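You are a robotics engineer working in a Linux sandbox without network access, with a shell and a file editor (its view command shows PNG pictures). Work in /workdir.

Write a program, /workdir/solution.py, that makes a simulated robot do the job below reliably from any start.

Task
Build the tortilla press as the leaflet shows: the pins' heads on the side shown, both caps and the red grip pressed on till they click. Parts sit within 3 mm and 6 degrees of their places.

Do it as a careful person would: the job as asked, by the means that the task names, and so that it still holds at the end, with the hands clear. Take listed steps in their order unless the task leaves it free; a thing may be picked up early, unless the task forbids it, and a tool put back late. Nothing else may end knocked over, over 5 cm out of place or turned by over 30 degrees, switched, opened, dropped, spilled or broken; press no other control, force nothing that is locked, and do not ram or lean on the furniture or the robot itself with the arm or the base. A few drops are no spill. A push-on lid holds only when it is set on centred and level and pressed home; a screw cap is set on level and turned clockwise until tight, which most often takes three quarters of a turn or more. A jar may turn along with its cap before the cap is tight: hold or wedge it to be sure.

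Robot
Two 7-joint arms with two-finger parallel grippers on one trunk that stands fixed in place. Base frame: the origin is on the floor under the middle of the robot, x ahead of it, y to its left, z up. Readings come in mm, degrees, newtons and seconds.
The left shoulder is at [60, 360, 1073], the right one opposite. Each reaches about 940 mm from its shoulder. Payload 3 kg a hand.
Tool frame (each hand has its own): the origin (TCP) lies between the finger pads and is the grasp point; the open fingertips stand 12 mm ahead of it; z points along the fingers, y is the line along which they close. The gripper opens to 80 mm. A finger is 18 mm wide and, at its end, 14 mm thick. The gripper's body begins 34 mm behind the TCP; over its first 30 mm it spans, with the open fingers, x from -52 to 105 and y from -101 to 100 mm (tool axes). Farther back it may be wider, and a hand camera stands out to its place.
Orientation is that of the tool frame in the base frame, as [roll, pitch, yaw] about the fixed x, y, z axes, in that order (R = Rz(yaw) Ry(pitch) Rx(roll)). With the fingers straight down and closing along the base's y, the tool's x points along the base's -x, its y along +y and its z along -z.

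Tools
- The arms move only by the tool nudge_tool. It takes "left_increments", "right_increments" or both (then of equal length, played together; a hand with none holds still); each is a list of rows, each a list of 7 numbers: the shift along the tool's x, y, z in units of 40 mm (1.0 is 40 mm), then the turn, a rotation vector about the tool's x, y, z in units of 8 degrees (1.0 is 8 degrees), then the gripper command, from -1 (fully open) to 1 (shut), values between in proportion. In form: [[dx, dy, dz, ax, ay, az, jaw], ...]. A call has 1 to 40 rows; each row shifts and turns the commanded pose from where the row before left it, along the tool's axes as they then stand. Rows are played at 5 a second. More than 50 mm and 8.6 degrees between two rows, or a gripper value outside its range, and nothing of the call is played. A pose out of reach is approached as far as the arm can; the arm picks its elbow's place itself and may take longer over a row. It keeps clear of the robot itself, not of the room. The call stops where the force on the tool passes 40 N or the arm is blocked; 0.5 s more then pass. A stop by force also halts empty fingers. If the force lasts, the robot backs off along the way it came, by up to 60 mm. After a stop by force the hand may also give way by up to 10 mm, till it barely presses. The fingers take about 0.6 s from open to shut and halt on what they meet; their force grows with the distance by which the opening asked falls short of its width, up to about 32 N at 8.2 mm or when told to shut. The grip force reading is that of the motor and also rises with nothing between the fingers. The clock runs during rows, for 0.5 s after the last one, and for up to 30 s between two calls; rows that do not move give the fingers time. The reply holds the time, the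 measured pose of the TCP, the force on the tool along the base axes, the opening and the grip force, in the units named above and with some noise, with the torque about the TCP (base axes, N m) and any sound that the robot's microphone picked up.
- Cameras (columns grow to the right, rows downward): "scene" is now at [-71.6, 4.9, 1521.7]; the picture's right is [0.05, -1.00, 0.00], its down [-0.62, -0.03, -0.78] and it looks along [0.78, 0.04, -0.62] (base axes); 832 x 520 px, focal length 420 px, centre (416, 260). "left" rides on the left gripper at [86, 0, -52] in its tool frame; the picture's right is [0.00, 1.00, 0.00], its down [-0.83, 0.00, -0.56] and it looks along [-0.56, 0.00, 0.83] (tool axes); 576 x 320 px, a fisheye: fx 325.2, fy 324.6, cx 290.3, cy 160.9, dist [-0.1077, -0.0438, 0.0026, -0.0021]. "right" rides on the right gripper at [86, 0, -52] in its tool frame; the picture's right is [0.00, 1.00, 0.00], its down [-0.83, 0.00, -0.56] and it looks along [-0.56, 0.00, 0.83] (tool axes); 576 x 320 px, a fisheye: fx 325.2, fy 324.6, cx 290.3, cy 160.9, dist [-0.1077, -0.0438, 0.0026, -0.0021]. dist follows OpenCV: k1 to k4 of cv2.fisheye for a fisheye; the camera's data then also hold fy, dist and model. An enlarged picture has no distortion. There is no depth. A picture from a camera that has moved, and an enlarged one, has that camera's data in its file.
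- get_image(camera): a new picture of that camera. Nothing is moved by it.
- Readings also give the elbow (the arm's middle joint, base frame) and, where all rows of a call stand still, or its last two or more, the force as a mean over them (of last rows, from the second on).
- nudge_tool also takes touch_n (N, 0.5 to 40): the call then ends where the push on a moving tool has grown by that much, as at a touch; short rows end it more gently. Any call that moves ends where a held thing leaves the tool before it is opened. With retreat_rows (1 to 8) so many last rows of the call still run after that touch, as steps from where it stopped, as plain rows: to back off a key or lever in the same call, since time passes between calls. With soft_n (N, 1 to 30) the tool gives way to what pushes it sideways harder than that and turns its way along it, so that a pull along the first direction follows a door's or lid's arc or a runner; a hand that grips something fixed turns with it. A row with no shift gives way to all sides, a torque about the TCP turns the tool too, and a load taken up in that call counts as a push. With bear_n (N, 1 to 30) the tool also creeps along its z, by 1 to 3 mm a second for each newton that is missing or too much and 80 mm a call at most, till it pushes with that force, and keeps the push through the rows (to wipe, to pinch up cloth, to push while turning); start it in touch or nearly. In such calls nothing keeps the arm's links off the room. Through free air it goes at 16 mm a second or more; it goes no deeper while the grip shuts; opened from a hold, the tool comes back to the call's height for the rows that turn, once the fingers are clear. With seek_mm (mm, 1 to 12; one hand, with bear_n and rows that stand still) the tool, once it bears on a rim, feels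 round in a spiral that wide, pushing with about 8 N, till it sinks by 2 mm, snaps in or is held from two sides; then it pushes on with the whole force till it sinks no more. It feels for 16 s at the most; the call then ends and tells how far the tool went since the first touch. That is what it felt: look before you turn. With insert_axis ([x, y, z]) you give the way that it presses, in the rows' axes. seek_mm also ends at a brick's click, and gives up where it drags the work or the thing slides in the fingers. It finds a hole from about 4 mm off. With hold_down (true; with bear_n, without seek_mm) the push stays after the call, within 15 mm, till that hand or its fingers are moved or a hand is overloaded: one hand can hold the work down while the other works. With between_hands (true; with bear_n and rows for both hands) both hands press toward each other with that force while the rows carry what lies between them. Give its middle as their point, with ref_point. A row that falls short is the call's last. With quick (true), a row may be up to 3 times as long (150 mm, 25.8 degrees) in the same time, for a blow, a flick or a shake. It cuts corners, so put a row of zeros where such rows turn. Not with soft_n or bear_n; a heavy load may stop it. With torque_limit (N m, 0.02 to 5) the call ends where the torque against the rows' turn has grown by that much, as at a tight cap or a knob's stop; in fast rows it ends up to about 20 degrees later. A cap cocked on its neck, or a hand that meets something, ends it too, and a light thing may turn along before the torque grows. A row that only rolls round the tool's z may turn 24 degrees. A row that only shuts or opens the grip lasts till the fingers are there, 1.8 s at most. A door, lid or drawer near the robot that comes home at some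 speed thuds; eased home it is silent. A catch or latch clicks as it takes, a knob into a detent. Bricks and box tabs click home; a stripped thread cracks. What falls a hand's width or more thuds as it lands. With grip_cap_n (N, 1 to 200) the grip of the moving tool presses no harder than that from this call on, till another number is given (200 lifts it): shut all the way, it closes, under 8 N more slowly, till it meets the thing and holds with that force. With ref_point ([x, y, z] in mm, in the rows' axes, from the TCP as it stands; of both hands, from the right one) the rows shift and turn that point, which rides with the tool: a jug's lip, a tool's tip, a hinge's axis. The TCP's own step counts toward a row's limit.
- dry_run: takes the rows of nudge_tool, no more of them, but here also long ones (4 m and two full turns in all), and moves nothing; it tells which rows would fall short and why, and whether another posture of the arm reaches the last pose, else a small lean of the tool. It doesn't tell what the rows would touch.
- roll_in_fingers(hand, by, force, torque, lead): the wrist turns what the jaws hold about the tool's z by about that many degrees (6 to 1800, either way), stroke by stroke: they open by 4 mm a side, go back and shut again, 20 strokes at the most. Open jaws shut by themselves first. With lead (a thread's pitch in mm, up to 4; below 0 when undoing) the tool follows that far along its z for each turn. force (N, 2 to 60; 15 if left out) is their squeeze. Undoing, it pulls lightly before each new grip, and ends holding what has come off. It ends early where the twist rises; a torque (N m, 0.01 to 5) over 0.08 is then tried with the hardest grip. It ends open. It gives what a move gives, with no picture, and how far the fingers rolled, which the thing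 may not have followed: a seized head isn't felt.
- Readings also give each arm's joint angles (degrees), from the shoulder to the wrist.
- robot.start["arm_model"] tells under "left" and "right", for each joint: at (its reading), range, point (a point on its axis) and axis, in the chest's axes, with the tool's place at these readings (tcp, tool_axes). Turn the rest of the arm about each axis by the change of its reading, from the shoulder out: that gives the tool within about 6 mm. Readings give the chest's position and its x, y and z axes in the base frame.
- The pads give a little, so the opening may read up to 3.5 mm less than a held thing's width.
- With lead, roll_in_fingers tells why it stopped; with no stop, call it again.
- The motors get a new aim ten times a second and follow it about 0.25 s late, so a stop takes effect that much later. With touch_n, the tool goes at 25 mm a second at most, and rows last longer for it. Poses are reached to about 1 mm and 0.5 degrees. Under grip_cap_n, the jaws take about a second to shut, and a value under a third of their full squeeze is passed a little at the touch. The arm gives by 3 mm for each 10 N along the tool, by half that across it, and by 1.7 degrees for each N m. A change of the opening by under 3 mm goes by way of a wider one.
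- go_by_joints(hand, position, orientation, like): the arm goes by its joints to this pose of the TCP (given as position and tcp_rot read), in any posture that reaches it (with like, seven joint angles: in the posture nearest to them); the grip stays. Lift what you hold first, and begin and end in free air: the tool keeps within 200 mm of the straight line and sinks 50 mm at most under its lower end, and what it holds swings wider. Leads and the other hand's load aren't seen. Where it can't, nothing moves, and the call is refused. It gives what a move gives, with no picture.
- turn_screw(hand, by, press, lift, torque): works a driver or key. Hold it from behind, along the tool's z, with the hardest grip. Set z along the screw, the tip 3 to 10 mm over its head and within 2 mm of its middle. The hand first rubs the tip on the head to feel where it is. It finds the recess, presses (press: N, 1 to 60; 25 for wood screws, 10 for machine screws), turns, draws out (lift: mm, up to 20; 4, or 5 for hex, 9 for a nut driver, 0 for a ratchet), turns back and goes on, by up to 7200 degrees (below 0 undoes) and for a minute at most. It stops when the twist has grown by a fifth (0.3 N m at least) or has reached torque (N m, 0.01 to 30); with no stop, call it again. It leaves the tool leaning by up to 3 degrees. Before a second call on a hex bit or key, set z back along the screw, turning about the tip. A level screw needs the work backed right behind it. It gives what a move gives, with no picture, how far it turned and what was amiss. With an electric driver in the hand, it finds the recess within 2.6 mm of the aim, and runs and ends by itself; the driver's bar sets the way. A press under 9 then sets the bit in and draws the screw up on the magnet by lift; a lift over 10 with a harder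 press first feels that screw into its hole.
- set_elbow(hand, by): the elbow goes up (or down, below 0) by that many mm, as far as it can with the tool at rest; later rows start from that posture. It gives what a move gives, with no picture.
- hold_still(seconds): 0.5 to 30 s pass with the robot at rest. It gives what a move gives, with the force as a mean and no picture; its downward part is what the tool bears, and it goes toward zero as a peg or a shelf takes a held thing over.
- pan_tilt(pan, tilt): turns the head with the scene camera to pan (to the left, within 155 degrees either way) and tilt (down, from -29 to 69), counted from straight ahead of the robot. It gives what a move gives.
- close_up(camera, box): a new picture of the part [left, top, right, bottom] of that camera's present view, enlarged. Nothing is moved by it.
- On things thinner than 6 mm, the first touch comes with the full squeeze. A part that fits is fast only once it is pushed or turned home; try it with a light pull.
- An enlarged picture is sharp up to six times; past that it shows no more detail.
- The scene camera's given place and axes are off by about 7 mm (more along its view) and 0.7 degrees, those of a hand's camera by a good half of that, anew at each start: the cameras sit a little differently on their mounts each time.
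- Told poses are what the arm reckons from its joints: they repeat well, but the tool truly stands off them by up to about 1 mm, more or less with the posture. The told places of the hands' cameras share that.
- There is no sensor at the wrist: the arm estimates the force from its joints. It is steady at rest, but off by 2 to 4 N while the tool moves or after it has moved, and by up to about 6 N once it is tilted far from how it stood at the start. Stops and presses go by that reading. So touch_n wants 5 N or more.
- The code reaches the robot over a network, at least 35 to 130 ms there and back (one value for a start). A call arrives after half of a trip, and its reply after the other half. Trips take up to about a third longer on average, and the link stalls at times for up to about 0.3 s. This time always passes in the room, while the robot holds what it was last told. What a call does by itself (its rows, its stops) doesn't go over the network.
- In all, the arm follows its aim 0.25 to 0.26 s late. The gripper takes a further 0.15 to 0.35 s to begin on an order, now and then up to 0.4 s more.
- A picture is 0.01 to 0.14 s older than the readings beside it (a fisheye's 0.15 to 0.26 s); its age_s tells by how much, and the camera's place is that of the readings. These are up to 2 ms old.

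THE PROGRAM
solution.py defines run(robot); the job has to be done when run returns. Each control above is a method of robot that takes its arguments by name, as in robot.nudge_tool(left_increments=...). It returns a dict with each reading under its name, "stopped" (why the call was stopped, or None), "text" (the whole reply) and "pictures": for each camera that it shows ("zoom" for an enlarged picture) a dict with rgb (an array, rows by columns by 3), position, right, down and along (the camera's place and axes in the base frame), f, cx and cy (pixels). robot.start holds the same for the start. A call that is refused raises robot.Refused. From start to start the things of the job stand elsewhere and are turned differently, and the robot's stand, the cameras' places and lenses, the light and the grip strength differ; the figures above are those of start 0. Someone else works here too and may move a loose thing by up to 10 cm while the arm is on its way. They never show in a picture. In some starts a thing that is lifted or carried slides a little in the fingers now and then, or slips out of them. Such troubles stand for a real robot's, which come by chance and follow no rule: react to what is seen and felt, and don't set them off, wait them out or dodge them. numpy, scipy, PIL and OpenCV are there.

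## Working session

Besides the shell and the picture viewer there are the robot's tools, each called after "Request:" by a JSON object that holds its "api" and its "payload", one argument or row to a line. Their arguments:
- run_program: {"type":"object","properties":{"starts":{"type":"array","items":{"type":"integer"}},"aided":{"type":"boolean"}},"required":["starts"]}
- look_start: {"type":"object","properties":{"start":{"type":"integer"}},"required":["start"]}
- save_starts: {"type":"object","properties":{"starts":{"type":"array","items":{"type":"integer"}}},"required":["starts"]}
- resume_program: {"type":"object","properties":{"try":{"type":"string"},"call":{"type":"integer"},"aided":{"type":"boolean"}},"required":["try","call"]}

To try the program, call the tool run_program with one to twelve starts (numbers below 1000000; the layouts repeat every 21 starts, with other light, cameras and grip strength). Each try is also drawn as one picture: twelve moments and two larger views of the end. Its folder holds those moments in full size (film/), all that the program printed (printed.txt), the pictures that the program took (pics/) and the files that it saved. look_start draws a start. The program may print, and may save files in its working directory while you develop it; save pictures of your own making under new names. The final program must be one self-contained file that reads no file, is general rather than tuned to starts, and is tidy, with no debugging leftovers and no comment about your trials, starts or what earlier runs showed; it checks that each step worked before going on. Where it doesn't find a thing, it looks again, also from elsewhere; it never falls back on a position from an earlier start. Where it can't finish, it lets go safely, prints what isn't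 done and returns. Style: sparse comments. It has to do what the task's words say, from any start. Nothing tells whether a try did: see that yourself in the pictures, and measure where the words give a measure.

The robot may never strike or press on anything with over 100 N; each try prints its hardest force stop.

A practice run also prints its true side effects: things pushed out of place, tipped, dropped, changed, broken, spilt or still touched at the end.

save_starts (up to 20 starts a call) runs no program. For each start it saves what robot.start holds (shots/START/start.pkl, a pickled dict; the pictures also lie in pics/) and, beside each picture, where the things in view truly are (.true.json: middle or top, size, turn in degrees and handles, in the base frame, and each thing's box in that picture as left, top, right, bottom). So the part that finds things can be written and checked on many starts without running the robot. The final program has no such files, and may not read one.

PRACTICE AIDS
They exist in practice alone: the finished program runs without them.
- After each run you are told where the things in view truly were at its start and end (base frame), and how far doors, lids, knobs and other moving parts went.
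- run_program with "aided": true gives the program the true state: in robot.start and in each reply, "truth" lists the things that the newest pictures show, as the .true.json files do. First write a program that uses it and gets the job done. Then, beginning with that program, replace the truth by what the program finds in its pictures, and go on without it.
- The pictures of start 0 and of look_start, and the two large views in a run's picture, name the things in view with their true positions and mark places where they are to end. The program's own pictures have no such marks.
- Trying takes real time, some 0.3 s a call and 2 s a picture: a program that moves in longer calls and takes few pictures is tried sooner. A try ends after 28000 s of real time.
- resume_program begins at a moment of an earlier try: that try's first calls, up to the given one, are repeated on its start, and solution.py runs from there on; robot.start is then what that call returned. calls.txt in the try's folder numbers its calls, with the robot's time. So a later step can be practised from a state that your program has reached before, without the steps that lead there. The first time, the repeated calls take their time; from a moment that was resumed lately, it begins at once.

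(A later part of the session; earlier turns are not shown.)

```bash
cd /workdir && cat src/d_arm.py && cat dev.py && cat dev.cfg
```

```text
# ---------------------------------------------------------------- the arms and cameras

MOUNT = frame((86.1, 0, -51.6), Rotation.from_matrix([[0, -0.827, -0.5622], [1, 0, 0], [0, -0.5622, 0.827]]).as_matrix())
DOWN = np.diag([1.0, -1, -1])


def hull_points(x0, x1, y0, y1, z0, z1, step, padding):
    points = grid(*[np.linspace(a, b, int(np.ceil((b - a) / step)) + 1) for a, b in ((x0, x1), (y0, y1), (z0, z1))])
    points = points[((points == points.min(0)) | (points == points.max(0))).any(1)]
    return np.c_[points, np.full(len(points), padding)]


# Boxes round the hand in the tool frame, each with a spacing for points on it and the room that these are to keep.
HAND_BOXES = [(-22, 22, -101, 101, -60, -34, 9, 2), (-32, 32, -101, 101, -100, -60, 16, 4),
              (-52, -30, -17, 17, -90, -34, 9, 2), (74, 111, -14, 14, -85, -48, 9, 4),
              (32, 74, -9, 9, -110, -68, 12, 3), (-50, 50, -50, 50, -280, -100, 30, 8)]
FINGER_BOXES = [(-9, 9, 0, 14, -6, 9, 4, 0.7), (-6, 6, 0, 13, 11, 12, 4, 0.7),
                (-10, 10, 10, 21, -14, -13, 5, 1), (-10, 10, 13, 27, -33, -21, 6, 1)]
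PALM, FINGER = (np.vstack([hull_points(*box) for box in boxes]) for boxes in (HAND_BOXES, FINGER_BOXES))
HAND, KNUCKLE = (Shape([Solid(rect(*box[:4]), 2, *box[4:6]) for box in HAND_BOXES[:n]], step=50) for n in (6, 1))


def hand_points(opening):
    finger = FINGER + [0, opening / 2, 0, 0]
    return np.vstack([PALM, finger, finger * [1, -1, 1, 1]])


def pointing(heading, tilt=0, lean=0):
    """Fingers down with the camera toward a heading; tilt lowers the camera, lean turns about the heading."""
    return rot(Z * heading) @ rot(X * lean) @ rot(Y * tilt) @ DOWN


PARKING = {1: frame((400, 480, 1270), pointing(180)), -1: frame((400, -275, 1270), pointing(180))}


class Arm:
    """One arm: its readings, its kinematics and its camera."""

    def __init__(self, side, start):
        self.side, self.sign = side, 1 if side == 'left' else -1
        model, chest = start['arm_model'][side], frame(start['chest position'], np.array(start['chest axes']).T)
        self.zero, self.limits = np.array(model['at']), np.array(model['range'])
        self.hubs, self.axes = apply(chest, model['point']), unit(np.array(model['axis']) @ chest[:3, :3].T)
        self.tool = chest @ frame(model['tcp'], Rotation.from_matrix(np.array(model['tool_axes']).T).as_matrix())
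        self.roll_sense = np.sign(self.axes[6] @ self.tool[:3, 2])
        self.lens = start['pictures'][side]
        self.mount, self.grey = MOUNT, grey_of(self.lens['rgb'])
        self.asked, self.load, self.width = 80, None, None
        self.read(start)

    def read(self, reply):
        def value(name):
            return np.array(reply[f'{self.side}_{name}'], float)
        self.pose = frame(value('position'), Rotation.from_euler('xyz', value('tcp_rot'), degrees=True).as_matrix())
        self.joints, self.force = value('joint angles'), value('contact_force')
        self.opening = float(value('gripper_width'))

    def forward(self, joints):
        turns = rot(self.axes * (joints - self.zero)[:, None])
        R, p, axes, hubs = np.eye(3), np.zeros(3), np.zeros((7, 3)), np.zeros((7, 3))
        for i in range(7):
            axes[i], hubs[i] = R @ self.axes[i], R @ self.hubs[i] + p
            R = R @ turns[i]
            p = hubs[i] - R @ self.hubs[i]
        return frame(p, R) @ self.tool, axes, hubs

    def posture(self, goal):
        """Joint angles for a pose with the elbow up, and the place of the wrist; None if it is out of easy reach."""
        out = goal[:3, 3] - self.hubs[0]
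        if norm(out) > 920:
            return None
        joints = np.array([-self.sign * np.degrees(np.arctan2(out[1], out[0])), 25, 0, 80, 0, 90, 0])
        joints[6] = self.roll_sense * turn_of(inv(self.forward(joints)[0]) @ goal)[2]
        for _ in range(16):
            T, axes, hubs = self.forward(joints)
            error = np.r_[goal[:3, 3] - T[:3, 3], 200 * np.radians(turn_of(goal @ inv(T))), -np.radians(joints[2]) * 50]
            if norm(error) < 1:
                joints[6] = wrap(joints[6] - self.limits[6].mean()) + self.limits[6].mean()
                spare = np.minimum(joints - self.limits[:, 0], self.limits[:, 1] - joints)
                return (joints, hubs[4]) if spare.min() > 9 and joints[3] > 36 else None
            J = np.vstack([np.cross(axes, T[:3, 3] - hubs).T, 200 * axes.T, 50 * np.eye(7)[2]])
            step = np.degrees(np.linalg.solve(J.T @ J + 20 * np.eye(7), J.T @ error))
            joints = joints + step * min(1, 25 / abs(step).max())
            joints[3] = max(joints[3], 30)
        return None

    def leg(self, start, end, stride, pitch=7.0):
        """Poses along a straight line; a long roll goes the way round that the wrist allows."""
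        tip = swing(start[:3, 2], end[:3, 2])
        roll = turn_of(start[:3, :3].T @ rot(-tip) @ end[:3, :3])[2]
        if abs(roll) > 20 and (b := self.posture(end)):
            a = self.posture(start) if apart(start, self.pose)[1] > 5 else None
            wanted = self.roll_sense * (b[0][6] - (a[0] if a else self.joints)[6])
            roll = wanted + wrap(roll - wanted)
        shift = end[:3, 3] - start[:3, 3]
        n = int(max(1, np.ceil(max(norm(shift) / stride, np.hypot(norm(tip), roll) / pitch))))
        shares = np.cumsum([0.4] + [1] * n + [0.4]) / (n + 0.8) if n > 2 else np.arange(1, n + 1) / n
        return [frame(start[:3, 3] + s * shift, rot(s * tip) @ start[:3, :3] @ rot(Z * s * roll)) for s in shares]

    def rows(self, poses):
        steps = [inv(a) @ b for a, b in zip([self.pose] + poses, poses)]
        return [[*map(float, s[:3, 3] / 40), *map(float, turn_of(s) / 8), 1 - self.asked / 40] for s in steps]

    def box(self, points):
        """The part of the fisheye picture that holds these points."""
        lens, q = self.lens, apply(inv(self.pose @ self.mount), points)
        angle = np.minimum(np.arctan2(norm(q[:, :2], axis=1), q[:, 2]), 1.1)
        radius = angle * (1 + sum(k * angle ** (2 * i + 2) for i, k in enumerate(lens['dist'])))
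        pixels = unit(q[:, :2]) * radius[:, None] * [lens['f'], lens['fy']] + [lens['cx'], lens['cy']]
        size = np.array(lens['rgb'].shape[1::-1])
        lo, hi = np.clip(pixels.min(0) - 6, 0, size), np.clip(pixels.max(0) + 6, 0, size)
        half = np.minimum(max((hi - lo).max(), 90), size) / 2
        middle = np.clip((lo + hi) / 2, half, size - half)
        return [int(v) for v in np.r_[middle - half, middle + half]]


class Body:
    """The calls to the robot."""

    def __init__(self, robot):
        self.robot = robot
        self.left, self.right = self.arms = [Arm(side, robot.start) for side in ('left', 'right')]
        self.scene, self.scene_error, self.clicks = robot.start['pictures']['scene'], np.eye(4), 0

    def other(self, arm):
        return self.left if arm is self.right else self.right

    def call(self, name, **arguments):
        try:
            reply = getattr(self.robot, name)(**arguments)
        except self.robot.Refused as refusal:
            raise Setback(f'{name} was refused: {refusal}') from None
        if 'left_position' in reply:
            for arm in self.arms:
                arm.read(reply)
        self.clicks += 'click' in reply['text']
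        return reply

    def play(self, paths, pause=0, **options):
        """Plays a path for each arm given; tells why it was stopped, if it was."""
        length = max(map(len, paths.values())) + pause
        rows = {arm: arm.rows(path + (path[-1:] or [arm.pose]) * (length - len(path))) for arm, path in paths.items()}
        for first in range(0, length, 40):
            chunk = {f'{arm.side}_increments': rows[arm][first:first + 40] for arm in rows}
            if stopped := self.call('nudge_tool', **chunk, **options)['stopped']:
                return stopped
        return None

    def follow(self, arm, path):
        stopped = self.play({arm: path}, 1)
        distance, angle = apart(arm.pose, path[-1])
        if stopped or distance > 12 or angle > 4:
            raise Setback(f'the {arm.side} hand did not get to its place ({stopped})')

    def go(self, arm, goal, stride=25):
        self.follow(arm, arm.leg(arm.pose, goal, stride))

    def trim(self, arm, goal, within=0.6):
        for _ in range(3):
            if np.all(np.array(apart(arm.pose, goal)) < (within, 0.7 * within)):
                break
            self.go(arm, goal, 10)

    def feel(self, arm, goal, force=8, stride=5):
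        """Goes straight toward a pose and stops at a touch; tells whether it touched."""
        return bool(self.play({arm: arm.leg(arm.pose, goal, stride)}, touch_n=force))

    def set_jaws(self, arm, opening):
        arm.asked = float(opening)
        self.play({arm: []}, 3)

    def shut(self, arm):
        """Closes the fingers gently, then squeezes."""
        arm.asked = 0.0
        self.play({arm: []}, 1, grip_cap_n=12)
        self.play({arm: []}, 3, grip_cap_n=200)

    def zoom(self, camera, box):
        return self.call('close_up', camera=camera, box=box)['pictures']['zoom']

    def shoot(self, arm, points):
        picture = self.zoom(arm.side, arm.box(points))
        return Shot(picture['rgb'], picture['f'], (picture['cx'] - 0.5, picture['cy'] - 0.5), arm.pose @ arm.mount,
                    arm.grey, [(finger_shape(arm.opening), arm.pose), (KNUCKLE, arm.pose)])

    def shoot_scene(self, points):
        whole, size = self.scene, np.array(self.scene['rgb'].shape[1::-1])
        q = apply(inv(camera_pose(whole) @ self.scene_error), points)
        pixels = whole['f'] * q[:, :2] / q[:, 2:] + [whole['cx'], whole['cy']]
        half = size * np.clip(((np.ptp(pixels, axis=0) + 8) / size).max(), 1 / 6, 1) / 2
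        middle = np.clip((pixels.min(0) + pixels.max(0)) / 2, half, size - half)
        picture = self.zoom('scene', [int(v) for v in np.r_[middle - half, middle + half]])
        hands = [(shape, arm.pose) for arm in self.arms for shape in (HAND, finger_shape(arm.opening))]
        return Shot(picture['rgb'], picture['f'], (picture['cx'] - 0.5, picture['cy'] - 0.5),
                    camera_pose(picture) @ self.scene_error, grey_of(whole['rgb']), hands)

    def calibrate(self, arm):
        """Finds how the camera sits on the hand from where it sees the finger pads."""
        arm.mount = MOUNT
        fingers = finger_shape(arm.opening)
        shot = self.shoot(arm, apply(arm.pose, grid([-14, 14], [-1, 1], [-6, 12]) * [1, arm.opening / 2 + 22, 1]))
        shot.pose, shot.screen = MOUNT, []
        (_, T), = search(shot, fingers, [np.eye(4)], grid(*[spread(11, 1)] * 3), 1)
        T, support = fit([shot], fingers, T, (4, 4, 4, 0.4, 0.3, 0.4), 1, prior=np.eye(4))
        arm.mount = inv(T) @ MOUNT
        return support > 0.75

    def panorama(self, ahead):
        """The scene picture with enlarged tiles set in along the counter."""
        self.scene = whole = self.call('get_image', camera='scene')['pictures']['scene']
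        height, width = whole['rgb'].shape[:2]
        rgb = cv2.resize(whole['rgb'], None, fx=3, fy=3, interpolation=cv2.INTER_CUBIC).astype(np.float32)
        f, centre, pose = 3 * whole['f'], 3 * np.array([whole['cx'], whole['cy']]) - 0.5, camera_pose(whole)
        for left, y in ((24, 650), (264, 100), (504, -400)):
            q = apply(inv(pose), [ahead, y, COUNTER_HEIGHT + 20])
            top = int(np.clip(whole['cy'] + whole['f'] * q[1] / q[2] - 85, 0, height - 170))
            tile = self.zoom('scene', [left, top, left + 272, top + 170])
            scale = f / tile['f']
            warp = np.c_[scale * np.eye(2), centre - scale * (np.array([tile['cx'], tile['cy']]) - 0.5)]
            fade = np.pad(np.ones(np.array(tile['rgb'].shape[:2]) - 40, np.float32), 20, 'linear_ramp')
            fade, tile = (cv2.warpAffine(image, warp, (3 * width, 3 * height)) for image in (fade, tile['rgb']))
            gain = np.median((rgb[fade > 0.99][::9] + 1) / (tile[fade > 0.99][::9] + 1.0), 0)
            rgb += fade[..., None] * (tile * gain.astype(np.float32) - rgb)
        return Shot(np.clip(rgb, 0, 255).astype(np.uint8), f, centre, pose @ self.scene_error, grey_of(whole['rgb']))
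import os, pickle, time, traceback, re
np.set_printoptions(precision=1, suppress=True, linewidth=200)
DEV = dict(n=0, job=None, fits=[], truth={}, depth=0, t=0)
def say(*a): print(f"[{DEV['n']} {DEV['t']:.0f}s]", *a, flush=True)
def pp(T): return f"{T[:3,3]} r{turn_of(T)}"
_call = Body.call
def call(self, name, **k):
    DEV['n'] += 1
    r = _call(self, name, **k)
    DEV['t'] = r.get('t', DEV['t'])
    if r.get('truth'):
        DEV['truth'] = r['truth']
    extra = [l for l in r['text'].split('\n') if not re.match(r'(t|left_|right_|chest|head pan|stops so|left joints|right joints)', l) or re.match('th', l)]
    if name == 'nudge_tool':
        arms = [a for a in self.arms if a.side + '_increments' in k]
        o = {x: v for x, v in k.items() if 'increments' not in x}
        if o or extra or r['stopped'] or DEV.get('loud') or any(norm(a.force) > 8 for a in arms):
            say('  nudge', len(k[arms[0].side + '_increments']), o or '', *[f"{a.side[0]} {a.pose[:3,3]} F{a.force} w{a.opening:.1f}" for a in arms], (r['stopped'] or '')[:70], *extra)
    elif name not in ('close_up', 'get_image'): say('  ', name, *extra)
    return r
Body.call = call
_init = Shot.__init__
def init(self, *a, **k):
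    _init(self, *a, **k); self.n = DEV['n']
Shot.__init__ = init
_fit = fit
def name_of(shape): return next((k for k, v in SHAPES.items() if v is shape), 'fingers')
def overlay(shot, shape, T, cover):
    im = shot.rgb.copy(); p, n, w = shot.edges(shape, T, cover, 500)
    if len(p):
        for q, a in zip(shot.project(apply(T, p)), w): cv2.circle(im, tuple(np.round(q * 8).astype(int)), 6, (0, 255, 0) if a == 1 else (0, 160, 255), -1, cv2.LINE_AA, 3)
    return im
def fit(shots, shape, T, sigmas, reach, axes=np.eye(3), prior=None, pivot=None, cover=lambda T: ()):
    U, s = _fit(shots, shape, T, sigmas, reach, axes, prior, pivot, cover)
    if shots[0].size[0] < 1000:
        DEV['fits'].append(dict(shots=[dict(n=h.n, f=h.f, centre=h.centre, pose=h.pose, grey=h.grey, screen=[('hand' if a is HAND else 'knuckle' if a is KNUCKLE else name_of(a), a.lo, b) for a, b in h.screen]) for h in shots],
                                kind=name_of(shape), T=T, U=U, support=s, sigmas=sigmas, reach=reach, axes=axes, prior=prior, pivot=pivot, cover=[(name_of(a), b) for a, b in cover(U)]))
        if traceback.extract_stack()[-2].name != 'settle':
            say('  fit', traceback.extract_stack()[-2].name, name_of(shape), [h.n for h in shots], f'{s:.2f}', 'moved', (U - T)[:3, 3] @ axes, turn_of(U @ inv(T)) @ axes)
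    return U, s
def truth_of(thing):
    c = apply(thing.pose, thing.shape.centre)
    L = [t for t in DEV['truth'] if t['name'].split()[-1] == thing.kind]
    if not L: return ''
    t = min(L, key=lambda t: norm(np.array(t['centre']) - c)); return f"err {c - t['centre']} yaw {wrap(yaw_of(thing.pose) - t['yaw'], 90):.0f} tilt {t['tilt']}"
_match = Room.match
def match(self, shot, thing, *a, **k):
    T, m = _match(self, shot, thing, *a, **k)
    if shot.size[0] < 1000: say('  match', thing.kind, f'{m:.2f}', (T - a[0])[:3, 3], turn_of(T @ inv(a[0])))
    return T, m
Room.match = match
def traced(cls, name, after=None):
    f = getattr(cls, name)
    def g(self, *a, **k):
        say(name, *[getattr(x, 'side', getattr(x, 'kind', x)) for x in a if isinstance(x, (Arm, Thing, str, int, float))])
        r = f(self, *a, **k)
        if after: after(self, r, *a)
        return r
    setattr(cls, name, g)
def things(self, *a):
    say('   top', round(self.room.top, 1), 'front', self.room.front, 'right', self.room.right)
    for t in self.room.things: say('   ', t.kind, 'LOST' if t.local is None else f'{t.pose[:3,3]} {yaw_of(t.pose):.0f} {truth_of(t)}')
traced(Worker, 'first_look', things); traced(Worker, 'overview', things)
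traced(Worker, 'inspect', lambda s, r, arm, t, *a: say('   ->', t.pose[:3, 3], f'{yaw_of(t.pose):.1f}', truth_of(t)))
traced(Worker, 'pick', lambda s, r, arm, t, *a: say('   holds', t.kind, f'w {arm.opening}', t.local[:3, 3], 'joints', arm.joints))
traced(Builder, 'sight', lambda s, r, arm, seat: say('   in base', pp(inv(SEATS[seat][0]) @ inv(s.base.pose) @ arm.load.pose), truth_of(arm.load), '| base', truth_of(s.base)))
traced(Builder, 'check', lambda s, r, arm, t, seat: say('   error', np.array(s.error(t, seat)), (t.local - SEATS[seat][0])[:3, 3], truth_of(t), '| base', truth_of(s.base)))
for n in ('put_down', 'slide_base', 'locate_base', 'let_go'): traced(Worker, n)
for n in ('insert', 'steady'): traced(Builder, n)
_press = Builder.press
def press(self, *a):
    say('press'); DEV['loud'] = 1; r = _press(self, *a); DEV['loud'] = 0; return r
Builder.press = press
_sb = Setback.__init__
def sb(self, *a):
    _sb(self, *a); say('SETBACK', *a)
Setback.__init__ = sb
def snapshot(J):
    R = J.room; idx = lambda t: None if t is None else R.things.index(t)
    return dict(n=DEV['n'], start=DEV['start'], room=(R.top, R.front, R.right), scene=J.body.scene, scene_error=J.body.scene_error,
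                things=[(t.local, getattr(t.carrier, 'side', 'base') if t.carrier else None) for t in R.things],
                arms=[(a.mount, a.asked, idx(a.load), a.width) for a in J.body.arms], fitted={k: idx(t) for k, t in J.fitted.items()})
def restore(J, S):
    R = J.room; R.top, R.front, R.right = S['room']; J.body.scene, J.body.scene_error = S['scene'], S['scene_error']
    for t, (l, c) in zip(R.things, S['things']): t.local, t.carrier = l, c and getattr(J, c)
    for a, (m, k, l, w) in zip(J.body.arms, S['arms']): a.mount, a.asked, a.load, a.width = m, k, None if l is None else R.things[l], w
    J.fitted = {k: R.things[i] for k, i in S['fitted'].items()}
_step = Builder.step
def step(self, seat):
    if seat in self.fitted: return
    if seat == DEV.get('until'): raise KeyboardInterrupt
    say('STEP', seat, f'cpu {time.process_time():.0f}')
    pickle.dump(snapshot(self), open(f"ck_{seat.replace(' ', '_')}_{DEV['n']}.pkl", 'wb'))
    return _step(self, seat)
Builder.step = step
def run(robot):
    cfg = open('/workdir/dev.cfg').read().split('\n') if os.path.exists('/workdir/dev.cfg') else ['', '']
    DEV['until'] = cfg[1]
    if cfg[0] and 'arm_model' not in robot.start or cfg[0] and robot.start.get('t', 1) > 0:
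        S = pickle.load(open(cfg[0], 'rb')); robot.start = S['start']; DEV['n'] = S['n']
        J = Builder(robot); restore(J, S); J.first_look = lambda: J.body.call('hold_still', seconds=0.5)
    else: J = Builder(robot)
    DEV['start'] = robot.start; DEV['job'] = J
    if os.path.exists('/workdir/hook.py'): exec(open('/workdir/hook.py').read(), globals())
    try: J.build()
    except KeyboardInterrupt: say('until')
    except Exception: print(traceback.format_exc()[-500:])
    pickle.dump(DEV['fits'], open('fits.pkl', 'wb')); say('END', list(J.fitted), f'cpu {time.process_time():.0f}')
/workdir/runs/011_start10/ck_low_pin_47.pkl
```

```bash
cd /workdir && cat src/e_plan.py && cat src/c_room.py
```

```text
# ---------------------------------------------------------------- choosing grasps and ways

# Where a part may be held: the point, the axis that the fingers close along (None: any across a round part),
# the width, and how far ahead of the TCP the point may lie.
DEEP, ANY = (2, 3.5, 5, 6.5), (2, 4, 6.5, 9, 11)
HOLDS = {
    'plate': [((7, 0, 30.5), Y, 32, DEEP)],
    'block': [((0, 0, 0), Y, 56, ANY), ((0, 0, 0), X, 40, ANY), ((0, 0, 0), Z, 30, ANY)],
    'lever': [((-5, 0, 0), Y, 32, ANY), ((-35, 0, 0), Y, 32, ANY), ((30, 0, 0), Y, 32, ANY), ((0, 0, 0), Z, 22, ANY)],
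    'grip': [((-5, 0, 0), None, 28, DEEP)],
    'cap': [((-3, 0, 0), None, 22, DEEP)],
    'pin': [((-42, 0, 0), None, 22, DEEP), ((-39.5, 0, 0), X, 18, (17, 18))],
}
# In the leaflet's order: where each part belongs on the base, the way that it goes in, and from how far.
SEATS = {
    'plate': (frame((-17.9, 0, 32.6)), -Z, 86),
    'low pin': (level(-109.2, -2.7, 62.6, 90), Y, 84),
    'low cap': (level(-109.2, 43.6, 62.3, -90), -Y, 18),
    'block': (frame((53.8, 0, 67.8)), -Z, 20),
    'lever': (frame((-10.8, 0, 94)), -Z, 34),
    'high pin': (level(105.2, -2.7, 94, 90), Y, 84),
    'high cap': (level(105.2, 43.6, 93.7, -90), -Y, 18),
    'grip': (frame((-152.3, 0, 94)), X, 35),
}
FLIPS = {'block': [rot(Z * 180), rot(X * 180), rot(Y * 180)], 'lever': [rot(X * 180)]}


def backed(T, distance):
    return T @ frame((0, 0, -distance))


class Grasp:
    def __init__(self, tool, thing, width):
        self.tool, self.width = tool, width
        self.held = inv(tool) @ thing.pose
        self.opening = min(width + (11 if thing.kind == 'pin' else 16), 80)
        self.back = 140 if thing.shape.radius > 100 else 75


class Planner:
    def __init__(self, room):
        self.room = room

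    def gap(self, points, ignore=()):
        """The least room left between padded points and the counter, the walls and the things."""
        room, p, padding = self.room, points[:, :3], points[:, 3]
        free = np.minimum(np.maximum(p[:, 2] - room.top, room.front - 10 - p[:, 0]), room.front + 495 - p[:, 0])
        free = np.minimum(free, np.maximum(p[:, 1] - (room.right - 52), room.front - 220 - p[:, 0]))
        for thing in room.known(*ignore):
            T = thing.pose
            near = norm(p - apply(T, thing.shape.centre), axis=1) < thing.shape.radius + 40
            if near.any():
                distance = thing.shape.distance(apply(inv(T), p[near])) - (10 if thing is room.leaflet else 0)
                free[near] = np.minimum(free[near], distance)
        return (free - padding).min()

    def hand_gap(self, tool, opening, load=None, ignore=()):
        points = hand_points(opening)
        if load is not None:
            points = np.vstack([points, np.c_[apply(load.local, load.shape.skin), np.zeros(len(load.shape.skin))]])
        return self.gap(np.c_[apply(tool, points[:, :3]), points[:, 3]], [load, *ignore])

    def reaches(self, arm, *poses):
        """Whether the arm gets to these poses, clear of the other arm's corner and of what stands to the right."""
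        for T in poses:
            found = arm.sign * T[1, 3] > arm.sign * PARKING[-arm.sign][1, 3] + 100 and arm.posture(T)
            if not found or (found[1][1] < self.room.right + 40 and found[1][0] > self.room.front - 300):
                return False
        return True

    def fits(self, arm, tool, openings, ignore=()):
        return self.reaches(arm, tool) and all(self.hand_gap(tool, o, ignore=ignore) > 0 for o in openings)

    def viewpoint(self, arm, point, distance):
        for tilt, heading in itertools.product((0, 12, 24), (180, 150, 210, 120, 240)):
            R = pointing(heading, tilt)
            tool = frame(point - R @ apply(MOUNT, Z * distance), R)
            if self.reaches(arm, tool) and self.hand_gap(tool, 80) > 25:
                return tool
        return None

    def grasps(self, thing):
        """Ways to take a thing as it lies, the plainest first; each comes as a list of ever shallower grasps."""
        T, options = thing.pose, []
        liked = {'pin': 12, 'cap': 12}.get(thing.kind, 0)
        for rank, (point, axis, width, rises) in enumerate(HOLDS[thing.kind]):
            if axis is not None:
                closings = [T[:3, :3] @ axis] if abs(T[2, :3] @ axis) < 0.3 else []
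            elif abs(T[2, 0]) < 0.5:
                closings = [unit(np.cross(Z, T[:3, 0]))]
            else:
                closings = [T[:3, :3] @ rot(X * a) @ Z for a in (0, 60, 120)]
            for closing, side, tilt, lean in itertools.product(
                    closings, (1, -1), (0, 6, -6, 12, -12, 18, -18, 25, 33, 42),
                    (0, 4, -4, 8, -8) if axis is None else (0,)):
                heading = np.degrees(np.arctan2(-side * closing[0], side * closing[1]))
                facing = rot(Z * heading)[:, 0] @ T[:3, 0] > 0
                cost = 10 * rank + abs(tilt - liked) / 3 + abs(lean) + 5 * facing
                options.append((cost, apply(T, point), width, rises, heading, tilt, lean))
        for _, point, width, rises, heading, tilt, lean in sorted(options, key=lambda o: o[0]):
            yield [Grasp(backed(frame(point, pointing(heading, tilt, lean)), rise), thing, width) for rise in rises]

    def grasp(self, arm, thing, usable):
        """The plainest grasp that is free, in reach and good for what comes next."""
        if norm(thing.pose[:3, 3] - arm.hubs[0]) > 950:
            return None
        for depths in self.grasps(thing):
            if self.reaches(arm, depths[0].tool, backed(depths[-1].tool, 40)):
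                free = (g for g in depths
                        if all(self.hand_gap(backed(g.tool, d), g.opening) > 0 for d in (0, 12, 30, 60)))
                if grasp := next(filter(usable, itertools.islice(free, 2)), None):
                    return grasp
        return None

    def seating(self, arm, thing, held, width, seat, on=None):
        """The pose of the hand when what it holds is home, or None if it can't bring it there."""
        home, way, distance = SEATS[seat]
        base = self.room.base.pose if on is None else on
        home, way = base @ home, base[:3, :3] @ way
        if period := thing.shape.period:
            tool = home @ inv(held)
            sideways = np.cross(Z, home[:3, 0])
            away = np.sign(sideways[0]) if thing.kind != 'grip' else 1
            lean = away * np.degrees(np.arctan2(tool[:3, 2] @ sideways, -tool[2, 2]))
            leans = (0, 10, -10) if thing.kind == 'grip' else (8, 16, 24, 32, 0)
            tools = [turned(tool, home[:3, 0] * away * (a - lean), home[:3, 3]) for a in leans]
        else:
            tools = [home @ frame(R=flip) @ inv(held) for flip in [np.eye(3)] + FLIPS.get(thing.kind, [])]
        if abs(held[1, 0]) > 0.5 and period:
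            return None
        if thing.kind == 'cap' and (tools[0][:3, 0] @ way > 0 or tools[0][:3, 2] @ way < -0.03):
            return None
        spare = 3 if thing.kind == 'pin' else 0
        for tool in tools:
            if (tool[2, 2] < -0.5 and self.fits(arm, shifted(tool, -way * spare), (width, width + 9), [thing])
                    and self.fits(arm, shifted(tool, -way * distance), (width,), [thing])):
                return tool
        return None

    def places(self, thing, near):
        """Free poses for a thing on the counter, those near a point first."""
        room, stance = self.room, stances(thing.kind)[0]
        spots = grid(room.front + np.arange(45, 240, 25), np.arange(-400, 600, 25))
        for x, y in sorted(spots, key=lambda spot: norm(spot - near[:2])):
            for yaw in (0, -45, -90, 45, 90, 135, -135, 180):
                T = level(x, y, room.top, yaw) @ stance
                points = apply(T, thing.shape.skin)
                if points[:, 0].min() > room.front + 22 and points[:, 1].min() > room.right + 30 and all(
                        t.shape.distance(apply(inv(t.pose), points)).min() > 24 for t in room.known(thing)):
                    yield T

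    def setting_down(self, arm, thing, held, width, place):
        """The pose of the hand that leaves a thing in a place, on whichever face is down now; or None."""
        if thing.kind == 'pin':
            place = level(*place[:2, 3], self.room.top + 9.5, yaw_of(place))
        rolls = np.arange(0, 360, thing.shape.period or 360)
        flips = [rot(X * a) for a in rolls] + FLIPS.get(thing.kind, [])
        tools = sorted((place @ frame(R=flip) @ inv(held) for flip in flips), key=lambda T: T[2, 2])
        return next((T for T in tools[:2] if T[2, 2] < -0.8 and self.reaches(arm, backed(T, 50))
                     and self.fits(arm, shifted(T, Z), (width, width + 9), [thing])), None)

    def relay(self, giver, taker, thing, usable):
        """A grasp for one hand, and a place to leave the thing in, from where a hand gets a usable grasp."""
        first, home = self.grasp(giver, thing, bool), thing.pose
        if first is None:
            return None
        middle = np.array([self.room.front + 70, 250 * giver.sign if giver is taker else 0])
        for place in itertools.islice(self.places(thing, middle), 150):
            if self.setting_down(giver, thing, first.held, first.width, place) is not None:
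                thing.pose = place
                second = self.grasp(taker, thing, usable)
                thing.pose = home
                if second:
                    return place
        return None

    def within_reach(self, arm, T):
        inward = unit((arm.hubs[0] - T[:3, 3]) * [1, 1, 0])
        return next((U for U in (shifted(T, inward * d) for d in range(0, 160, 20)) if arm.posture(U)), T)

    def way(self, arm, goal, stride):
        """A straight path to a pose that is near, else one up, across and down, as low as is safe."""
        start, opening = arm.pose, max(arm.opening, arm.asked)

        def gaps(path):
            return (self.hand_gap(T, opening, arm.load) for T in thinned(np.array(path), 24))

        ends = min(gaps([start, goal]))
        if np.all(np.array(apart(start, goal)) < (130, 20)):
            if all(g > min(ends - 1, 8) for g in gaps(arm.leg(start, goal, 6))):
                return arm.leg(start, goal, min(stride, 12))
        for height, detour in itertools.product((60, 90, 125, 160, 200, 250), (0, 90)):
            high = [self.within_reach(arm, shifted(T, Z * max(0, self.room.top + height - T[2, 3]) - X * detour))
                    for T in (start, goal)]
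            across = arm.leg(*high, stride)
            least = min(14, min(gaps(high)) - 1) if height > 160 else 14
            if all(g > least for g in gaps(across)):
                up, down = (arm.leg(a, b, min(stride, 16)) if apart(a, b)[0] > 1 else []
                            for a, b in ((start, high[0]), (high[1], goal)))
                if all(g > min(ends, 0) - 1 for g in gaps([start] + up + down)):
                    return up + across + down
        raise Setback(f'there is no free way for the {arm.side} hand')

    def slide_gap(self, path):
        """The least room that the base keeps from loose things on its way along these poses."""
        room, least = self.room, np.inf
        slab = room.base.shape.solids[0]
        rim = thinned(slab.edges[:, 0], 16)
        for thing in room.known(room.base):
            for T in path:
                if thing.carrier is None and norm(T[:3, 3] - apply(thing.pose, thing.shape.centre)) < thing.shape.radius + 190:
                    least = min(least, slab.distance(apply(inv(T) @ thing.pose, thing.shape.skin)).min(),
                                thing.shape.distance(apply(inv(thing.pose) @ T, rim)).min())
        return least

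    def slides(self, yaw, wanted_y):
        """Free ways to slide the base to the front of the counter at a yaw, the best first."""
        room, start = self.room, self.room.base.pose
        (x, y), now = start[:2, 3], yaw_of(start)
        margin = min(9, self.slide_gap([start]) - 2)

        def line(*stops):
            return [level(*(a[:2] + (b[:2] - a[:2]) * s), start[2, 3], a[2] + (b[2] - a[2]) * s)
                    for a, b in zip(np.array(stops), np.array(stops)[1:])
                    for s in np.linspace(0, 1, int(max(norm(b[:2] - a[:2]) / 9, abs(b[2] - a[2]) / 3.5)) + 2)[1:]]

        short = wrap(yaw - now)
        for end_y in sorted(wanted_y + spread(130, 10), key=lambda v: abs(v - wanted_y - 1)):
            end = room.front + 132, end_y
            if self.slide_gap([level(*end, start[2, 3], yaw)]) < 12:
                continue
            if abs(short) < 25:
                routes = [[(*end, now + short)], [(end[0], y, now + short), (*end, now + short)],
                          [(x, end_y, now + short), (*end, now + short)]]
            else:
                hubs = [(room.front + dx, end_y + dy) for dy in (0, 20, 40, -20, 70) for dx in (118, 100)]
                routes = [[(hub[0], via, now), (*hub, now), (*hub, now + by), (*end, now + by)] for hub in hubs
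                          for via in (hub[1], y) for by in (short, short - 360 * np.sign(short))]
            for route in routes:
                path = line((x, y, now), *route)
                if self.slide_gap(path[::2]) > margin:
                    yield path

    def drag(self, arms, path):
        """The hand and the hold on a pair of posts that take the base farthest along a path, with the hand's poses."""
        base, best = self.room.base, (None, None, [])
        riders = [base] + [t for t in self.room.things if t.carrier is base]
        arms = sorted(arms, key=lambda a: norm(a.hubs[0] - path[len(path) // 2][:3, 3]))
        pairs = sorted([(-109.2, 0, 64), (105.2, 0, 82)], key=lambda p: apply(base.pose, p)[0])
        for tilt, point, heading, arm in itertools.product((0, 18), pairs, (180, 0), arms):
            hold = frame(point, pointing(heading, tilt))
            if self.fits(arm, base.pose @ hold, [80]) and self.fits(arm, backed(base.pose @ hold, 75), [80]):
                count, roll = 0, arm.posture(base.pose @ hold)[0][6]
                for index in [*range(2, len(path) - 1, 3), len(path) - 1]:
                    tool = path[index] @ hold
                    if not self.fits(arm, tool, [80], riders) or not self.reaches(arm, backed(tool, 50)):
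                        break
                    roll, before = arm.posture(tool)[0][6], roll
                    if abs(roll - before) > 90:
                        break
                    count = index + 1
                if count > len(best[2]):
                    best = arm, hold, path[:count]
                if count == len(path):
                    break
        return best


# ---------------------------------------------------------------- the counter and what lies on it

COUNTER_HEIGHT, COUNTER_DEPTH = 915, 480
TINTS = {'base': 'brown', 'plate': 'brown', 'block': 'teal', 'lever': 'beech', 'grip': 'red', 'rest': 'beech',
         'cap': 'brass', 'pin': 'steel'}
PIN_SLOTS = [frame((0, y, 14.7)) for y in (-28, 28)]


def stances(kind):
    """The ways in which a part can lie on a level face; the usual one comes first."""
    usual = frame((0, 0, SHAPES[kind].height))
    return {'pin': [frame((0, 0, 7.4), rot(Y * 4))],
            'cap': [usual, frame((0, 0, 10), rot(Y * 90)), frame((0, 0, 10), rot(Y * -90))],
            'block': [usual, frame((0, 0, 20), rot(Y * 90)), frame((0, 0, 28), rot(X * 90))],
            'lever': [usual, frame((0, 0, 16), rot(X * 90))]}.get(kind, [usual])


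def camera_pose(picture):
    axes = Rotation.from_matrix(np.c_[picture['right'], picture['down'], picture['along']]).as_matrix()
    return frame(picture['position'], axes)


class Room:
    """What is known of the counter and the things on it."""

    def __init__(self):
        kinds = ['leaflet', 'base', 'plate', 'block', 'lever', 'grip', 'rest', 'cap', 'cap', 'pin', 'pin']
        self.things = [Thing(kind) for kind in kinds]
        self.leaflet, self.base, self.plate, self.block, self.lever, self.grip, self.rest = self.things[:7]
        self.top, self.front, self.right = COUNTER_HEIGHT, None, None

    def known(self, *but):
        return [t for t in self.things if t.local is not None and t not in but]

    def cover(self, thing, riders_only=False):
        """What may hide a thing, for any pose that it is tried in."""
        def shapes(T):
            return [(t.shape, T @ t.local if t.carrier is thing else t.pose) for t in self.known(thing)
                    if t.carrier is thing or not riders_only]
        return shapes

    def find_counter(self, shot):
        """The front edge is the long line that has the widest blank stretch behind it; it ends at the right corner."""
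        xs, ys = np.arange(330, 1000, 2.0), np.arange(550, -800, -2.0)
        strength = cv2.dilate(edge_maps(shot.from_above(shot.rgb, xs, ys, self.top))[4], np.ones((3, 1)))
        rows, columns = np.indices(strength.shape, np.float32)
        sheared = np.array([shot.sample(strength, np.dstack([columns, rows + slope * ys / 2]))
                            for slope in np.linspace(-0.06, 0.06, 31)])
        lines = np.percentile(sheared[..., ys > -300], 25, axis=2)
        marked = np.r_[np.flatnonzero(lines.max(0) > 0.25), len(xs)]
        if len(marked) < 2 or np.diff(marked).max() < 100:
            raise Setback('the edge of the counter is not in view')
        last = marked[np.diff(marked).argmax()]
        near = slice(max(last - 5, 0), last + 1)
        slope, row = np.unravel_index(sheared[:, near][..., ys > -300].mean(2).argmax(), lines[:, near].shape)
        line = sheared[slope, near][row]
        self.front, self.right = xs[near][row], ys[np.where(ys > -200, 0, line - 0.2).cumsum().argmax()]

    def settle(self, shot, thing, T, reach, slack=1.0):
        """Fits the pose of a thing that lies on something; slack is how well its height is known."""
        tilt = 2.5 if thing.kind == 'pin' else 0.3
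        return fit([shot], thing.shape, T, (10, 10, slack, tilt, tilt, 5), reach, cover=self.cover(thing))

    def match(self, shot, thing, guess, reach, turn, slack=1.0):
        """The best pose near a guess, and a merit from 0 to 1."""
        shape = thing.shape
        step = max(min(shape.radius / 9, 4.5) * (1 if reach > 12 else 0.6), 1.5 / shot.scale(guess[None, :3, 3]))
        yaws = spread(turn, min(np.degrees(1.3 * step / shape.radius), 8))
        shifts = grid(spread(reach, step), spread(reach, step), [0])
        found = search(shot, shape, [turned(guess, Z * a) for a in yaws], shifts, step,
                       self.cover(thing, turn > 20))
        best = guess, 0
        for score, T in found:
            if score > 0.8 * found[0][0]:
                T, support = self.settle(shot, thing, T, step, slack)
                best = max(best, (T, np.sqrt(score * support)), key=lambda b: b[1])
        return best

    def spots(self, shot, thing, z, count=4):
        """Where the picture has the colour of a thing, apart from the things that are accounted for."""
        free = np.ones(shot.rgb.shape[:2], np.float32)
        for other in self.known(thing):
            for solid in other.shape.solids:
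                outline = cv2.convexHull(shot.project(apply(other.pose, solid.edges[:, 0])).astype(np.int32))
                if solid.colour in (None, TINTS[thing.kind]) or thing.kind == 'pin':
                    cv2.fillConvexPoly(free, outline, 0)
        xs, ys = self.front + np.arange(0, COUNTER_DEPTH, 2.0), self.right + np.arange(0, 1300, 2.0)
        view = shot.from_above(shot.rgb, xs, ys, z)
        heat = likeness(chroma(view) - shot.grey, TINTS[thing.kind])
        heat *= shot.from_above(cv2.erode(free, np.ones((7, 7))), xs, ys, z)
        edgy = np.max(edge_maps(view), 0)
        heat *= edgy if thing.kind == 'pin' else np.minimum(cv2.GaussianBlur(edgy, (0, 0), 12) * 25, 1)
        heat = cv2.GaussianBlur(heat, (0, 0), thing.shape.radius / 5, borderType=cv2.BORDER_CONSTANT)
        for _ in range(count):
            i, j = np.unravel_index(heat.argmax(), heat.shape)
            yield xs[i], ys[j]
            cv2.circle(heat, (int(j), int(i)), int(thing.shape.radius / 2.5 + 4), 0, -1)

    def is_free(self, thing, T):
        if apply(T, thing.shape.centre)[0] > self.front + COUNTER_DEPTH:
            return False
        return all(t.shape.distance(apply(inv(t.pose) @ T, thing.shape.skin)).min() > -7
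                   and norm(t.pose[:3, 3] - T[:3, 3]) > 8 for t in self.known(thing) if t.carrier is not thing)

    def guesses(self, shot, thing):
        """Poses to start from when a thing could be anywhere, each with how far to shift and turn it."""
        if thing.kind == 'leaflet':
            for y in range(0, 800, 160):
                yield level(self.front + 285, y, self.top), 90, 4
            return
        if thing.kind == 'pin' and self.rest.local is not None:
            for slot in PIN_SLOTS:
                yield self.rest.pose @ slot, 6, 4
        for stance in stances(thing.kind):
            height = apply(stance, thing.shape.centre)[2] if thing.shape.radius < 100 else 25
            for x, y in self.spots(shot, thing, self.top + height):
                yield level(x, y, self.top) @ stance, 0.35 * thing.shape.radius + 9, 180

    def find(self, shot, thing, slack):
        best = None, 0.45
        thing.local = None
        if thing is self.rest and not any(t.kind == 'pin' for t in self.known()):
            thing.shape = SHAPES['full rest']
        for guess, reach, turn in self.guesses(shot, thing):
            T, merit = self.match(shot, thing, guess, reach, turn, slack)
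            if merit > best[1] and self.is_free(thing, T):
                best = T, merit
            if best[1] > (0.55 if thing.kind == 'pin' else 0.68):
                break
        thing.shape = SHAPES[thing.kind]
        thing.local, thing.merit = best

    def survey(self, shot, slack=2.0):
        """Confirms where the loose things were, and looks all over the counter for those that are not there."""
        loose = [t for t in self.things if t.carrier is None]
        lost = [t for t in loose if t.local is None]
        for thing in [t for t in loose if t not in lost]:
            T, merit = self.match(shot, thing, thing.pose, 8, 3, slack)
            if merit < 0.52:
                lost.append(thing)
            elif apart(T, thing.pose)[0] > 4:
                thing.pose = T
        for thing in lost:
            thing.local = None
        for thing in sorted(lost, key=self.things.index):
            self.find(shot, thing, slack)

    def register(self, shot, seen):
        """The error in the pose of the scene camera, from where its picture puts the base and where that truly is."""
        T, support = fit([shot], self.base.shape, seen, (6, 6, 9, 0.6, 0.6, 0.6), 2, shot.pose[:3, :3],
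                         self.base.pose, shot.pose[:3, 3], self.cover(self.base))
        return inv(shot.pose) @ self.base.pose @ inv(T) @ shot.pose
```

```bash
cd /workdir && cat src/a_shapes.py
```

```text
"""Builds the tortilla press. Lengths are in mm, angles in degrees, poses are 4 x 4 matrices."""
import itertools

import cv2
import numpy as np
from numpy.linalg import inv, norm
from scipy.spatial.transform import Rotation

X, Y, Z = np.eye(3)


class Setback(Exception):
    """A step did not work out; it may be tried again."""


# ---------------------------------------------------------------- geometry

def rot(vector):
    return Rotation.from_rotvec(np.array(vector, float), degrees=True).as_matrix()


def turn_of(R):
    return Rotation.from_matrix(R[:3, :3]).as_rotvec(degrees=True)


def frame(p=(0, 0, 0), R=np.eye(3)):
    T = np.eye(4)
    T[:3, :3], T[:3, 3] = R, p
    return T


def level(x, y, z, yaw=0):
    return frame((x, y, z), rot(Z * yaw))


def shifted(T, by):
    return frame(T[:3, 3] + by, T[:3, :3])


def turned(T, vector, pivot=None):
    pivot = T[:3, 3] if pivot is None else pivot
    R = rot(vector)
    return frame(pivot + R @ (T[:3, 3] - pivot), R @ T[:3, :3])


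def apply(T, points):
    return np.asarray(points) @ T[:3, :3].T + T[:3, 3]


def unit(v):
    return v / np.maximum(norm(v, axis=-1, keepdims=True), 1e-9)


def yaw_of(T):
    return np.degrees(np.arctan2(T[1, 0], T[0, 0]))


def wrap(angle, period=360):
    return (angle + period / 2) % period - period / 2


def swing(a, b):
    """The shortest turn that takes direction a to direction b."""
    axis = np.cross(a, b)
    return unit(axis) * np.degrees(np.arctan2(norm(axis), a @ b))


def apart(A, B):
    return norm(A[:3, 3] - B[:3, 3]), norm(turn_of(inv(A) @ B))


def grid(*axes):
    return np.stack(np.meshgrid(*axes, indexing='ij'), -1).reshape(-1, len(axes))


def spread(reach, step):
    n = int(np.ceil(reach / step))
    return np.arange(-n, n + 1) * step


def thinned(array, most):
    return array[np.linspace(0, len(array) - 1, min(most, len(array))).astype(int)]


# ---------------------------------------------------------------- shapes of the parts

def arc(u, v, radius, start, end, n):
    a = np.radians(np.linspace(start, end, n))
    return np.c_[u + radius * np.cos(a), v + radius * np.sin(a)]


def polygon(n, flats, phase):
    return arc(0, 0, flats / 2 / np.cos(np.pi / n), phase, phase + 360, n + 1)[:-1]


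def disc(diameter, u=0, v=0):
    return arc(u, v, diameter / 2, 0, 360, 25)[:-1]


def rect(u0, u1, v0, v1):
    return np.array([[u0, v0], [u1, v0], [u1, v1], [u0, v1]], float)


def rounded(u0, u1, v0, v1, r):
    corners = rect(u0 + r, u1 - r, v0 + r, v1 - r)
    return np.vstack([arc(u, v, r, 180 + 90 * i, 270 + 90 * i, 4) for i, (u, v) in enumerate(corners)])


def lift(profile, axis, w):
    return np.insert(profile, axis, w, axis=1)


class Solid:
    """A convex profile drawn out along an axis, with bevelled ends."""

    def __init__(self, profile, axis, lo, hi, colour=None, bevels=(0, 0)):
        mid, half = (profile.max(0) + profile.min(0)) / 2, np.ptp(profile, axis=0) / 2
        layers = [(lo, bevels[0]), (lo + bevels[0], 0), (hi - bevels[1], 0), (hi, bevels[1])]
        rings = np.array([lift(mid + (profile - mid) * (1 - b / half), axis, w) for w, b in dict.fromkeys(layers)])
        ahead = np.roll(rings, -1, 1)
        sides = unit(np.cross(ahead[:-1] - rings[:-1], rings[1:] - rings[:-1]))
        sides *= np.sign(((rings[:-1] - rings.mean((0, 1))) * sides).sum(-1))[..., None]
        end = lift(0 * profile, axis, 1)[None]
        faces = np.concatenate([-end, sides, end])
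        around = np.stack([rings, ahead, faces[:-1], faces[1:]], 2)
        along = np.stack([rings[:-1], rings[1:], sides, np.roll(sides, 1, 1)], 2)
        self.edges = np.concatenate([around, along]).reshape(-1, 4, 3)
        self.normals = np.vstack([sides.reshape(-1, 3), -end[0, 0], end[0, 0]])
        self.offsets = np.r_[(sides * rings[:-1]).sum(-1).ravel(), -lo, hi]
        self.lo, self.hi = rings.min((0, 1)), rings.max((0, 1))
        self.colour = colour

    def distance(self, points):
        outside = norm(np.maximum(np.maximum(self.lo - points, points - self.hi), 0), axis=1)
        near = outside < 25
        outside[near] = np.maximum(np.where(outside[near] > 0, outside[near], -np.inf),
                                   (points[near] @ self.normals.T - self.offsets).max(1))
        return outside

    def blocks(self, points, rays):
        hit = norm(np.cross((self.lo + self.hi) / 2 - points, rays), axis=1) < norm(self.hi - self.lo) / 2
        rate = rays[hit] @ self.normals.T
        t = (self.offsets - 0.15 - points[hit] @ self.normals.T) / np.where(abs(rate) < 1e-9, 1e-9, rate)
        hit[hit] = np.maximum(np.where(rate < 0, t, 0).max(1), 0) < np.where(rate >= 0, t, 1e9).min(1)
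        return hit


def mark(a, b, normal):
    """Lines drawn on a face."""
    a, b, normal = np.broadcast_arrays(np.atleast_2d(a), b, normal)
    return np.stack([a, b, normal, normal], 1).astype(float)


def hole(diameter, u, v, axis, w, side):
    ring = lift(disc(diameter, u, v), axis, w)
    return mark(ring, np.roll(ring, -1, 0), np.eye(3)[axis] * side)


def groove(profile, x):
    ring = lift(profile, 0, x)
    ahead = np.roll(ring, -1, 0)
    return mark(ring, ahead, unit((ring + ahead) * [0, 1, 1]))


class Shape:
    """Solids and marks, with points on their edges and inside them for matching pictures."""

    def __init__(self, solids, marks=(), step=2.0, height=0.0, period=None, outline=True):
        self.solids, self.height, self.period = solids, height, period
        features = [s.edges for s in solids if outline] + list(marks)
        edges = np.concatenate(features)
        counts = np.maximum(1, np.round(norm(edges[:, 1] - edges[:, 0], axis=1) / step)).astype(int)
        a, b, self.face1, self.face2 = np.repeat(edges, counts, 0).transpose(1, 0, 2)
        self.points = a + (b - a) * np.concatenate([(np.arange(n) + 0.5) / n for n in counts])[:, None]
        self.tangents = unit(b - a)
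        self.feature = np.repeat(np.repeat(np.arange(len(features)), list(map(len, features))), counts)
        self.drawn = self.feature >= len(features) - len(marks)
        self.sharp = (self.face1 * self.face2).sum(1) < 0.87
        self.lo, self.hi = np.min([s.lo for s in solids], 0), np.max([s.hi for s in solids], 0)
        self.centre, self.radius = (self.lo + self.hi) / 2, norm(self.hi - self.lo) / 2
        self.corners = grid(*zip(self.lo, self.hi))
        self.skin = thinned(self.points[~self.drawn], 400)
        self.inner = {}
        for colour in sorted({s.colour for s in solids} - {None}):
            own = [s for s in solids if s.colour == colour]
            cloud = np.vstack([s.lo + (s.hi - s.lo) * grid(*[np.linspace(0.1, 0.9, 5)] * 3) for s in own])
            self.inner[colour] = thinned(cloud[np.min([s.distance(cloud) for s in own], 0) < -0.5], 97)

    def distance(self, points):
        return np.min([s.distance(points) for s in self.solids], 0)


def base_shape():
    solids = [Solid(rounded(-126, 126, -85, 85, 2.3), 2, 0, 32.6, 'brown', (1.9, 1.9)),
              Solid(rect(118, 122, 30, 93.9), 1, -17, 17, 'brown')]
    marks = []
    for (x, top, z), y in itertools.product([(-109.2, 78.7, 62.6), (105.2, 110, 94)], (-25.05, 25.05)):
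        profile = np.vstack([[[x - 17, 30], [x + 17, 30]], arc(x + 7, top - 10, 10, 0, 90, 7),
                             arc(x - 7, top - 10, 10, 90, 180, 7)])
        solids.append(Solid(profile, 1, y - 8.05, y + 8.05, 'brown', (1, 1)))
        for side in (-1, 1):
            marks.append(hole(11.2, x, z, 1, y + 8.05 * side, side))
    return Shape(solids, marks)


def plate_shape():
    arm = np.vstack([[[35.2, 20.2], [35.2, 41.5]], arc(-92.65, 30.85, 10.65, 90, 270, 13)])
    return Shape([Solid(rounded(-72.8, 103.6, -85, 85, 6), 2, 0, 20.2, 'brown', (2, 2)),
                  Solid(arm, 1, -16, 16, 'beech', (0.5, 0.5)),
                  Solid(disc(16, -53.3), 2, 40, 50, None, (0, 0.5))]
                 + [Solid(disc(8, 71.7, y), 2, 19, 32.1, 'beech', (0, 0.5)) for y in (-15, 15)],
                 [hole(11.1, -91.3, 30.3, 1, 16 * side, side) for side in (-1, 1)])


def block_shape():
    return Shape([Solid(rect(-20, 20, -28, 28), 2, -15, 15, 'teal', (1, 1))],
                 [hole(10.9, 0, y, 2, 15 * side, side) for y in (-15, 15) for side in (-1, 1)], 1.2, 15)


def lever_shape():
    bar = np.vstack([[[-99, 11], [-99, -11]], arc(116, 0, 11, -90, 90, 13)])
    return Shape([Solid(bar, 1, -16, 16, 'beech', (0.95, 0.95)), Solid(disc(9.8), 0, -127, -98, None, (0.9, 0))],
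                 [hole(11.1, 116, 0, 1, 16 * side, side) for side in (-1, 1)], 2, 11)


def socket_shape(profile, length, colour, bore, band):
    return Shape([Solid(profile, 0, -length / 2, length / 2, colour, (0.8, 0.8))],
                 [hole(bore + 1.6, 0, 0, 0, length / 2, 1), groove(profile, band)],
                 1, profile[:, 1].max(), 360 / len(profile))


def pin_solids(y=0, z=0):
    return [Solid(polygon(6, 19, 0) + [y, z], 0, -48.5, -30.4, 'steel', (1, 1)),
            Solid(disc(8, y, z), 0, -31.5, 47.8, 'steel', (0, 1.1))]


def rest_solids():
    return [Solid(rect(x0, x1, -60, 60), 2, z0, z1, 'beech')
            for x0, x1, z0, z1 in [(-49.5, 24, 0, 4.5), (-15.8, -7.8, 4, 16.7), (16.2, 24, 4, 16.7)]]


def leaflet_shape():
    def on_face(y, z):
        return [z * 148 / 265 - 0.1, y, z]
    face = unit(np.array([-265, 0, 148.0]))
    lines = [mark(on_face(-201, z), on_face(202, z), face) for z in (8, 85, 162, 238)]
    lines += [mark(on_face(y, 85), on_face(y, 238), face) for y in (-201, -100, 0.5, 101, 202)]
    return Shape([Solid(np.array([[0, 0], [193, 0], [148, 265.0]]), 1, -210, 210)], lines, 5)


def finger_shape(width):
    """Both fingers in the tool frame; the marks are the sharp edges of their pads."""
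    solids, marks = [], []
    for side in (-1, 1):
        def at(x, y, z):
            return [x, side * (width / 2 + y), z]
        tip, shank = rect(0, 14.6, -6.3, 10.5), np.array([[8.3, -6.3], [16, -6.3], [27, -21], [27, -34], [14, -34]])
        solids += [Solid((p + [width / 2, 0]) * [side, 1], 0, -x, x) for p, x in ((tip, 9), (shank, 10))]
        marks += [mark(a, b, X) for a, b in [
            (at(8.8, 9.3, -5.3), at(8.8, 9.3, 6)), (at(8.8, 2, 8.9), at(8.8, 12, 8.9)),
            (at(8.8, 2, -6.3), at(8.8, 8, -6.3)), (at(-8.7, 1, -6.3), at(-8.7, 7.3, -6.3)),
            (at(7.8, 8.3, -6.3), at(-7.7, 8.3, -6.3))]]
    return Shape(solids, marks, 0.5, outline=False)


SHAPES = {
    'base': base_shape(), 'plate': plate_shape(), 'block': block_shape(), 'lever': lever_shape(),
    'grip': socket_shape(polygon(8, 28, 22.5), 85, 'red', 10.9, 12.5),
    'cap': socket_shape(polygon(6, 19, 0), 20, 'brass', 8.8, -4),
    'pin': Shape(pin_solids(), (), 1, 9.5, 60), 'leaflet': leaflet_shape(), 'rest': Shape(rest_solids()),
    'full rest': Shape(rest_solids() + pin_solids(-28, 14.7) + pin_solids(28, 14.7)),
}


class Thing:
    """A part or a piece of the room. It lies loose, or goes along with its carrier: a hand or the base."""

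    def __init__(self, kind):
        self.kind, self.shape = kind, SHAPES[kind]
        self.carrier = self.local = None
        self.done = False

    @property
    def pose(self):
        return self.local if self.carrier is None else self.carrier.pose @ self.local

    @pose.setter
    def pose(self, T):
        self.local = T if self.carrier is None else inv(self.carrier.pose) @ T

    def attach(self, carrier):
        T = self.pose
        self.carrier = carrier
        self.pose = T
```

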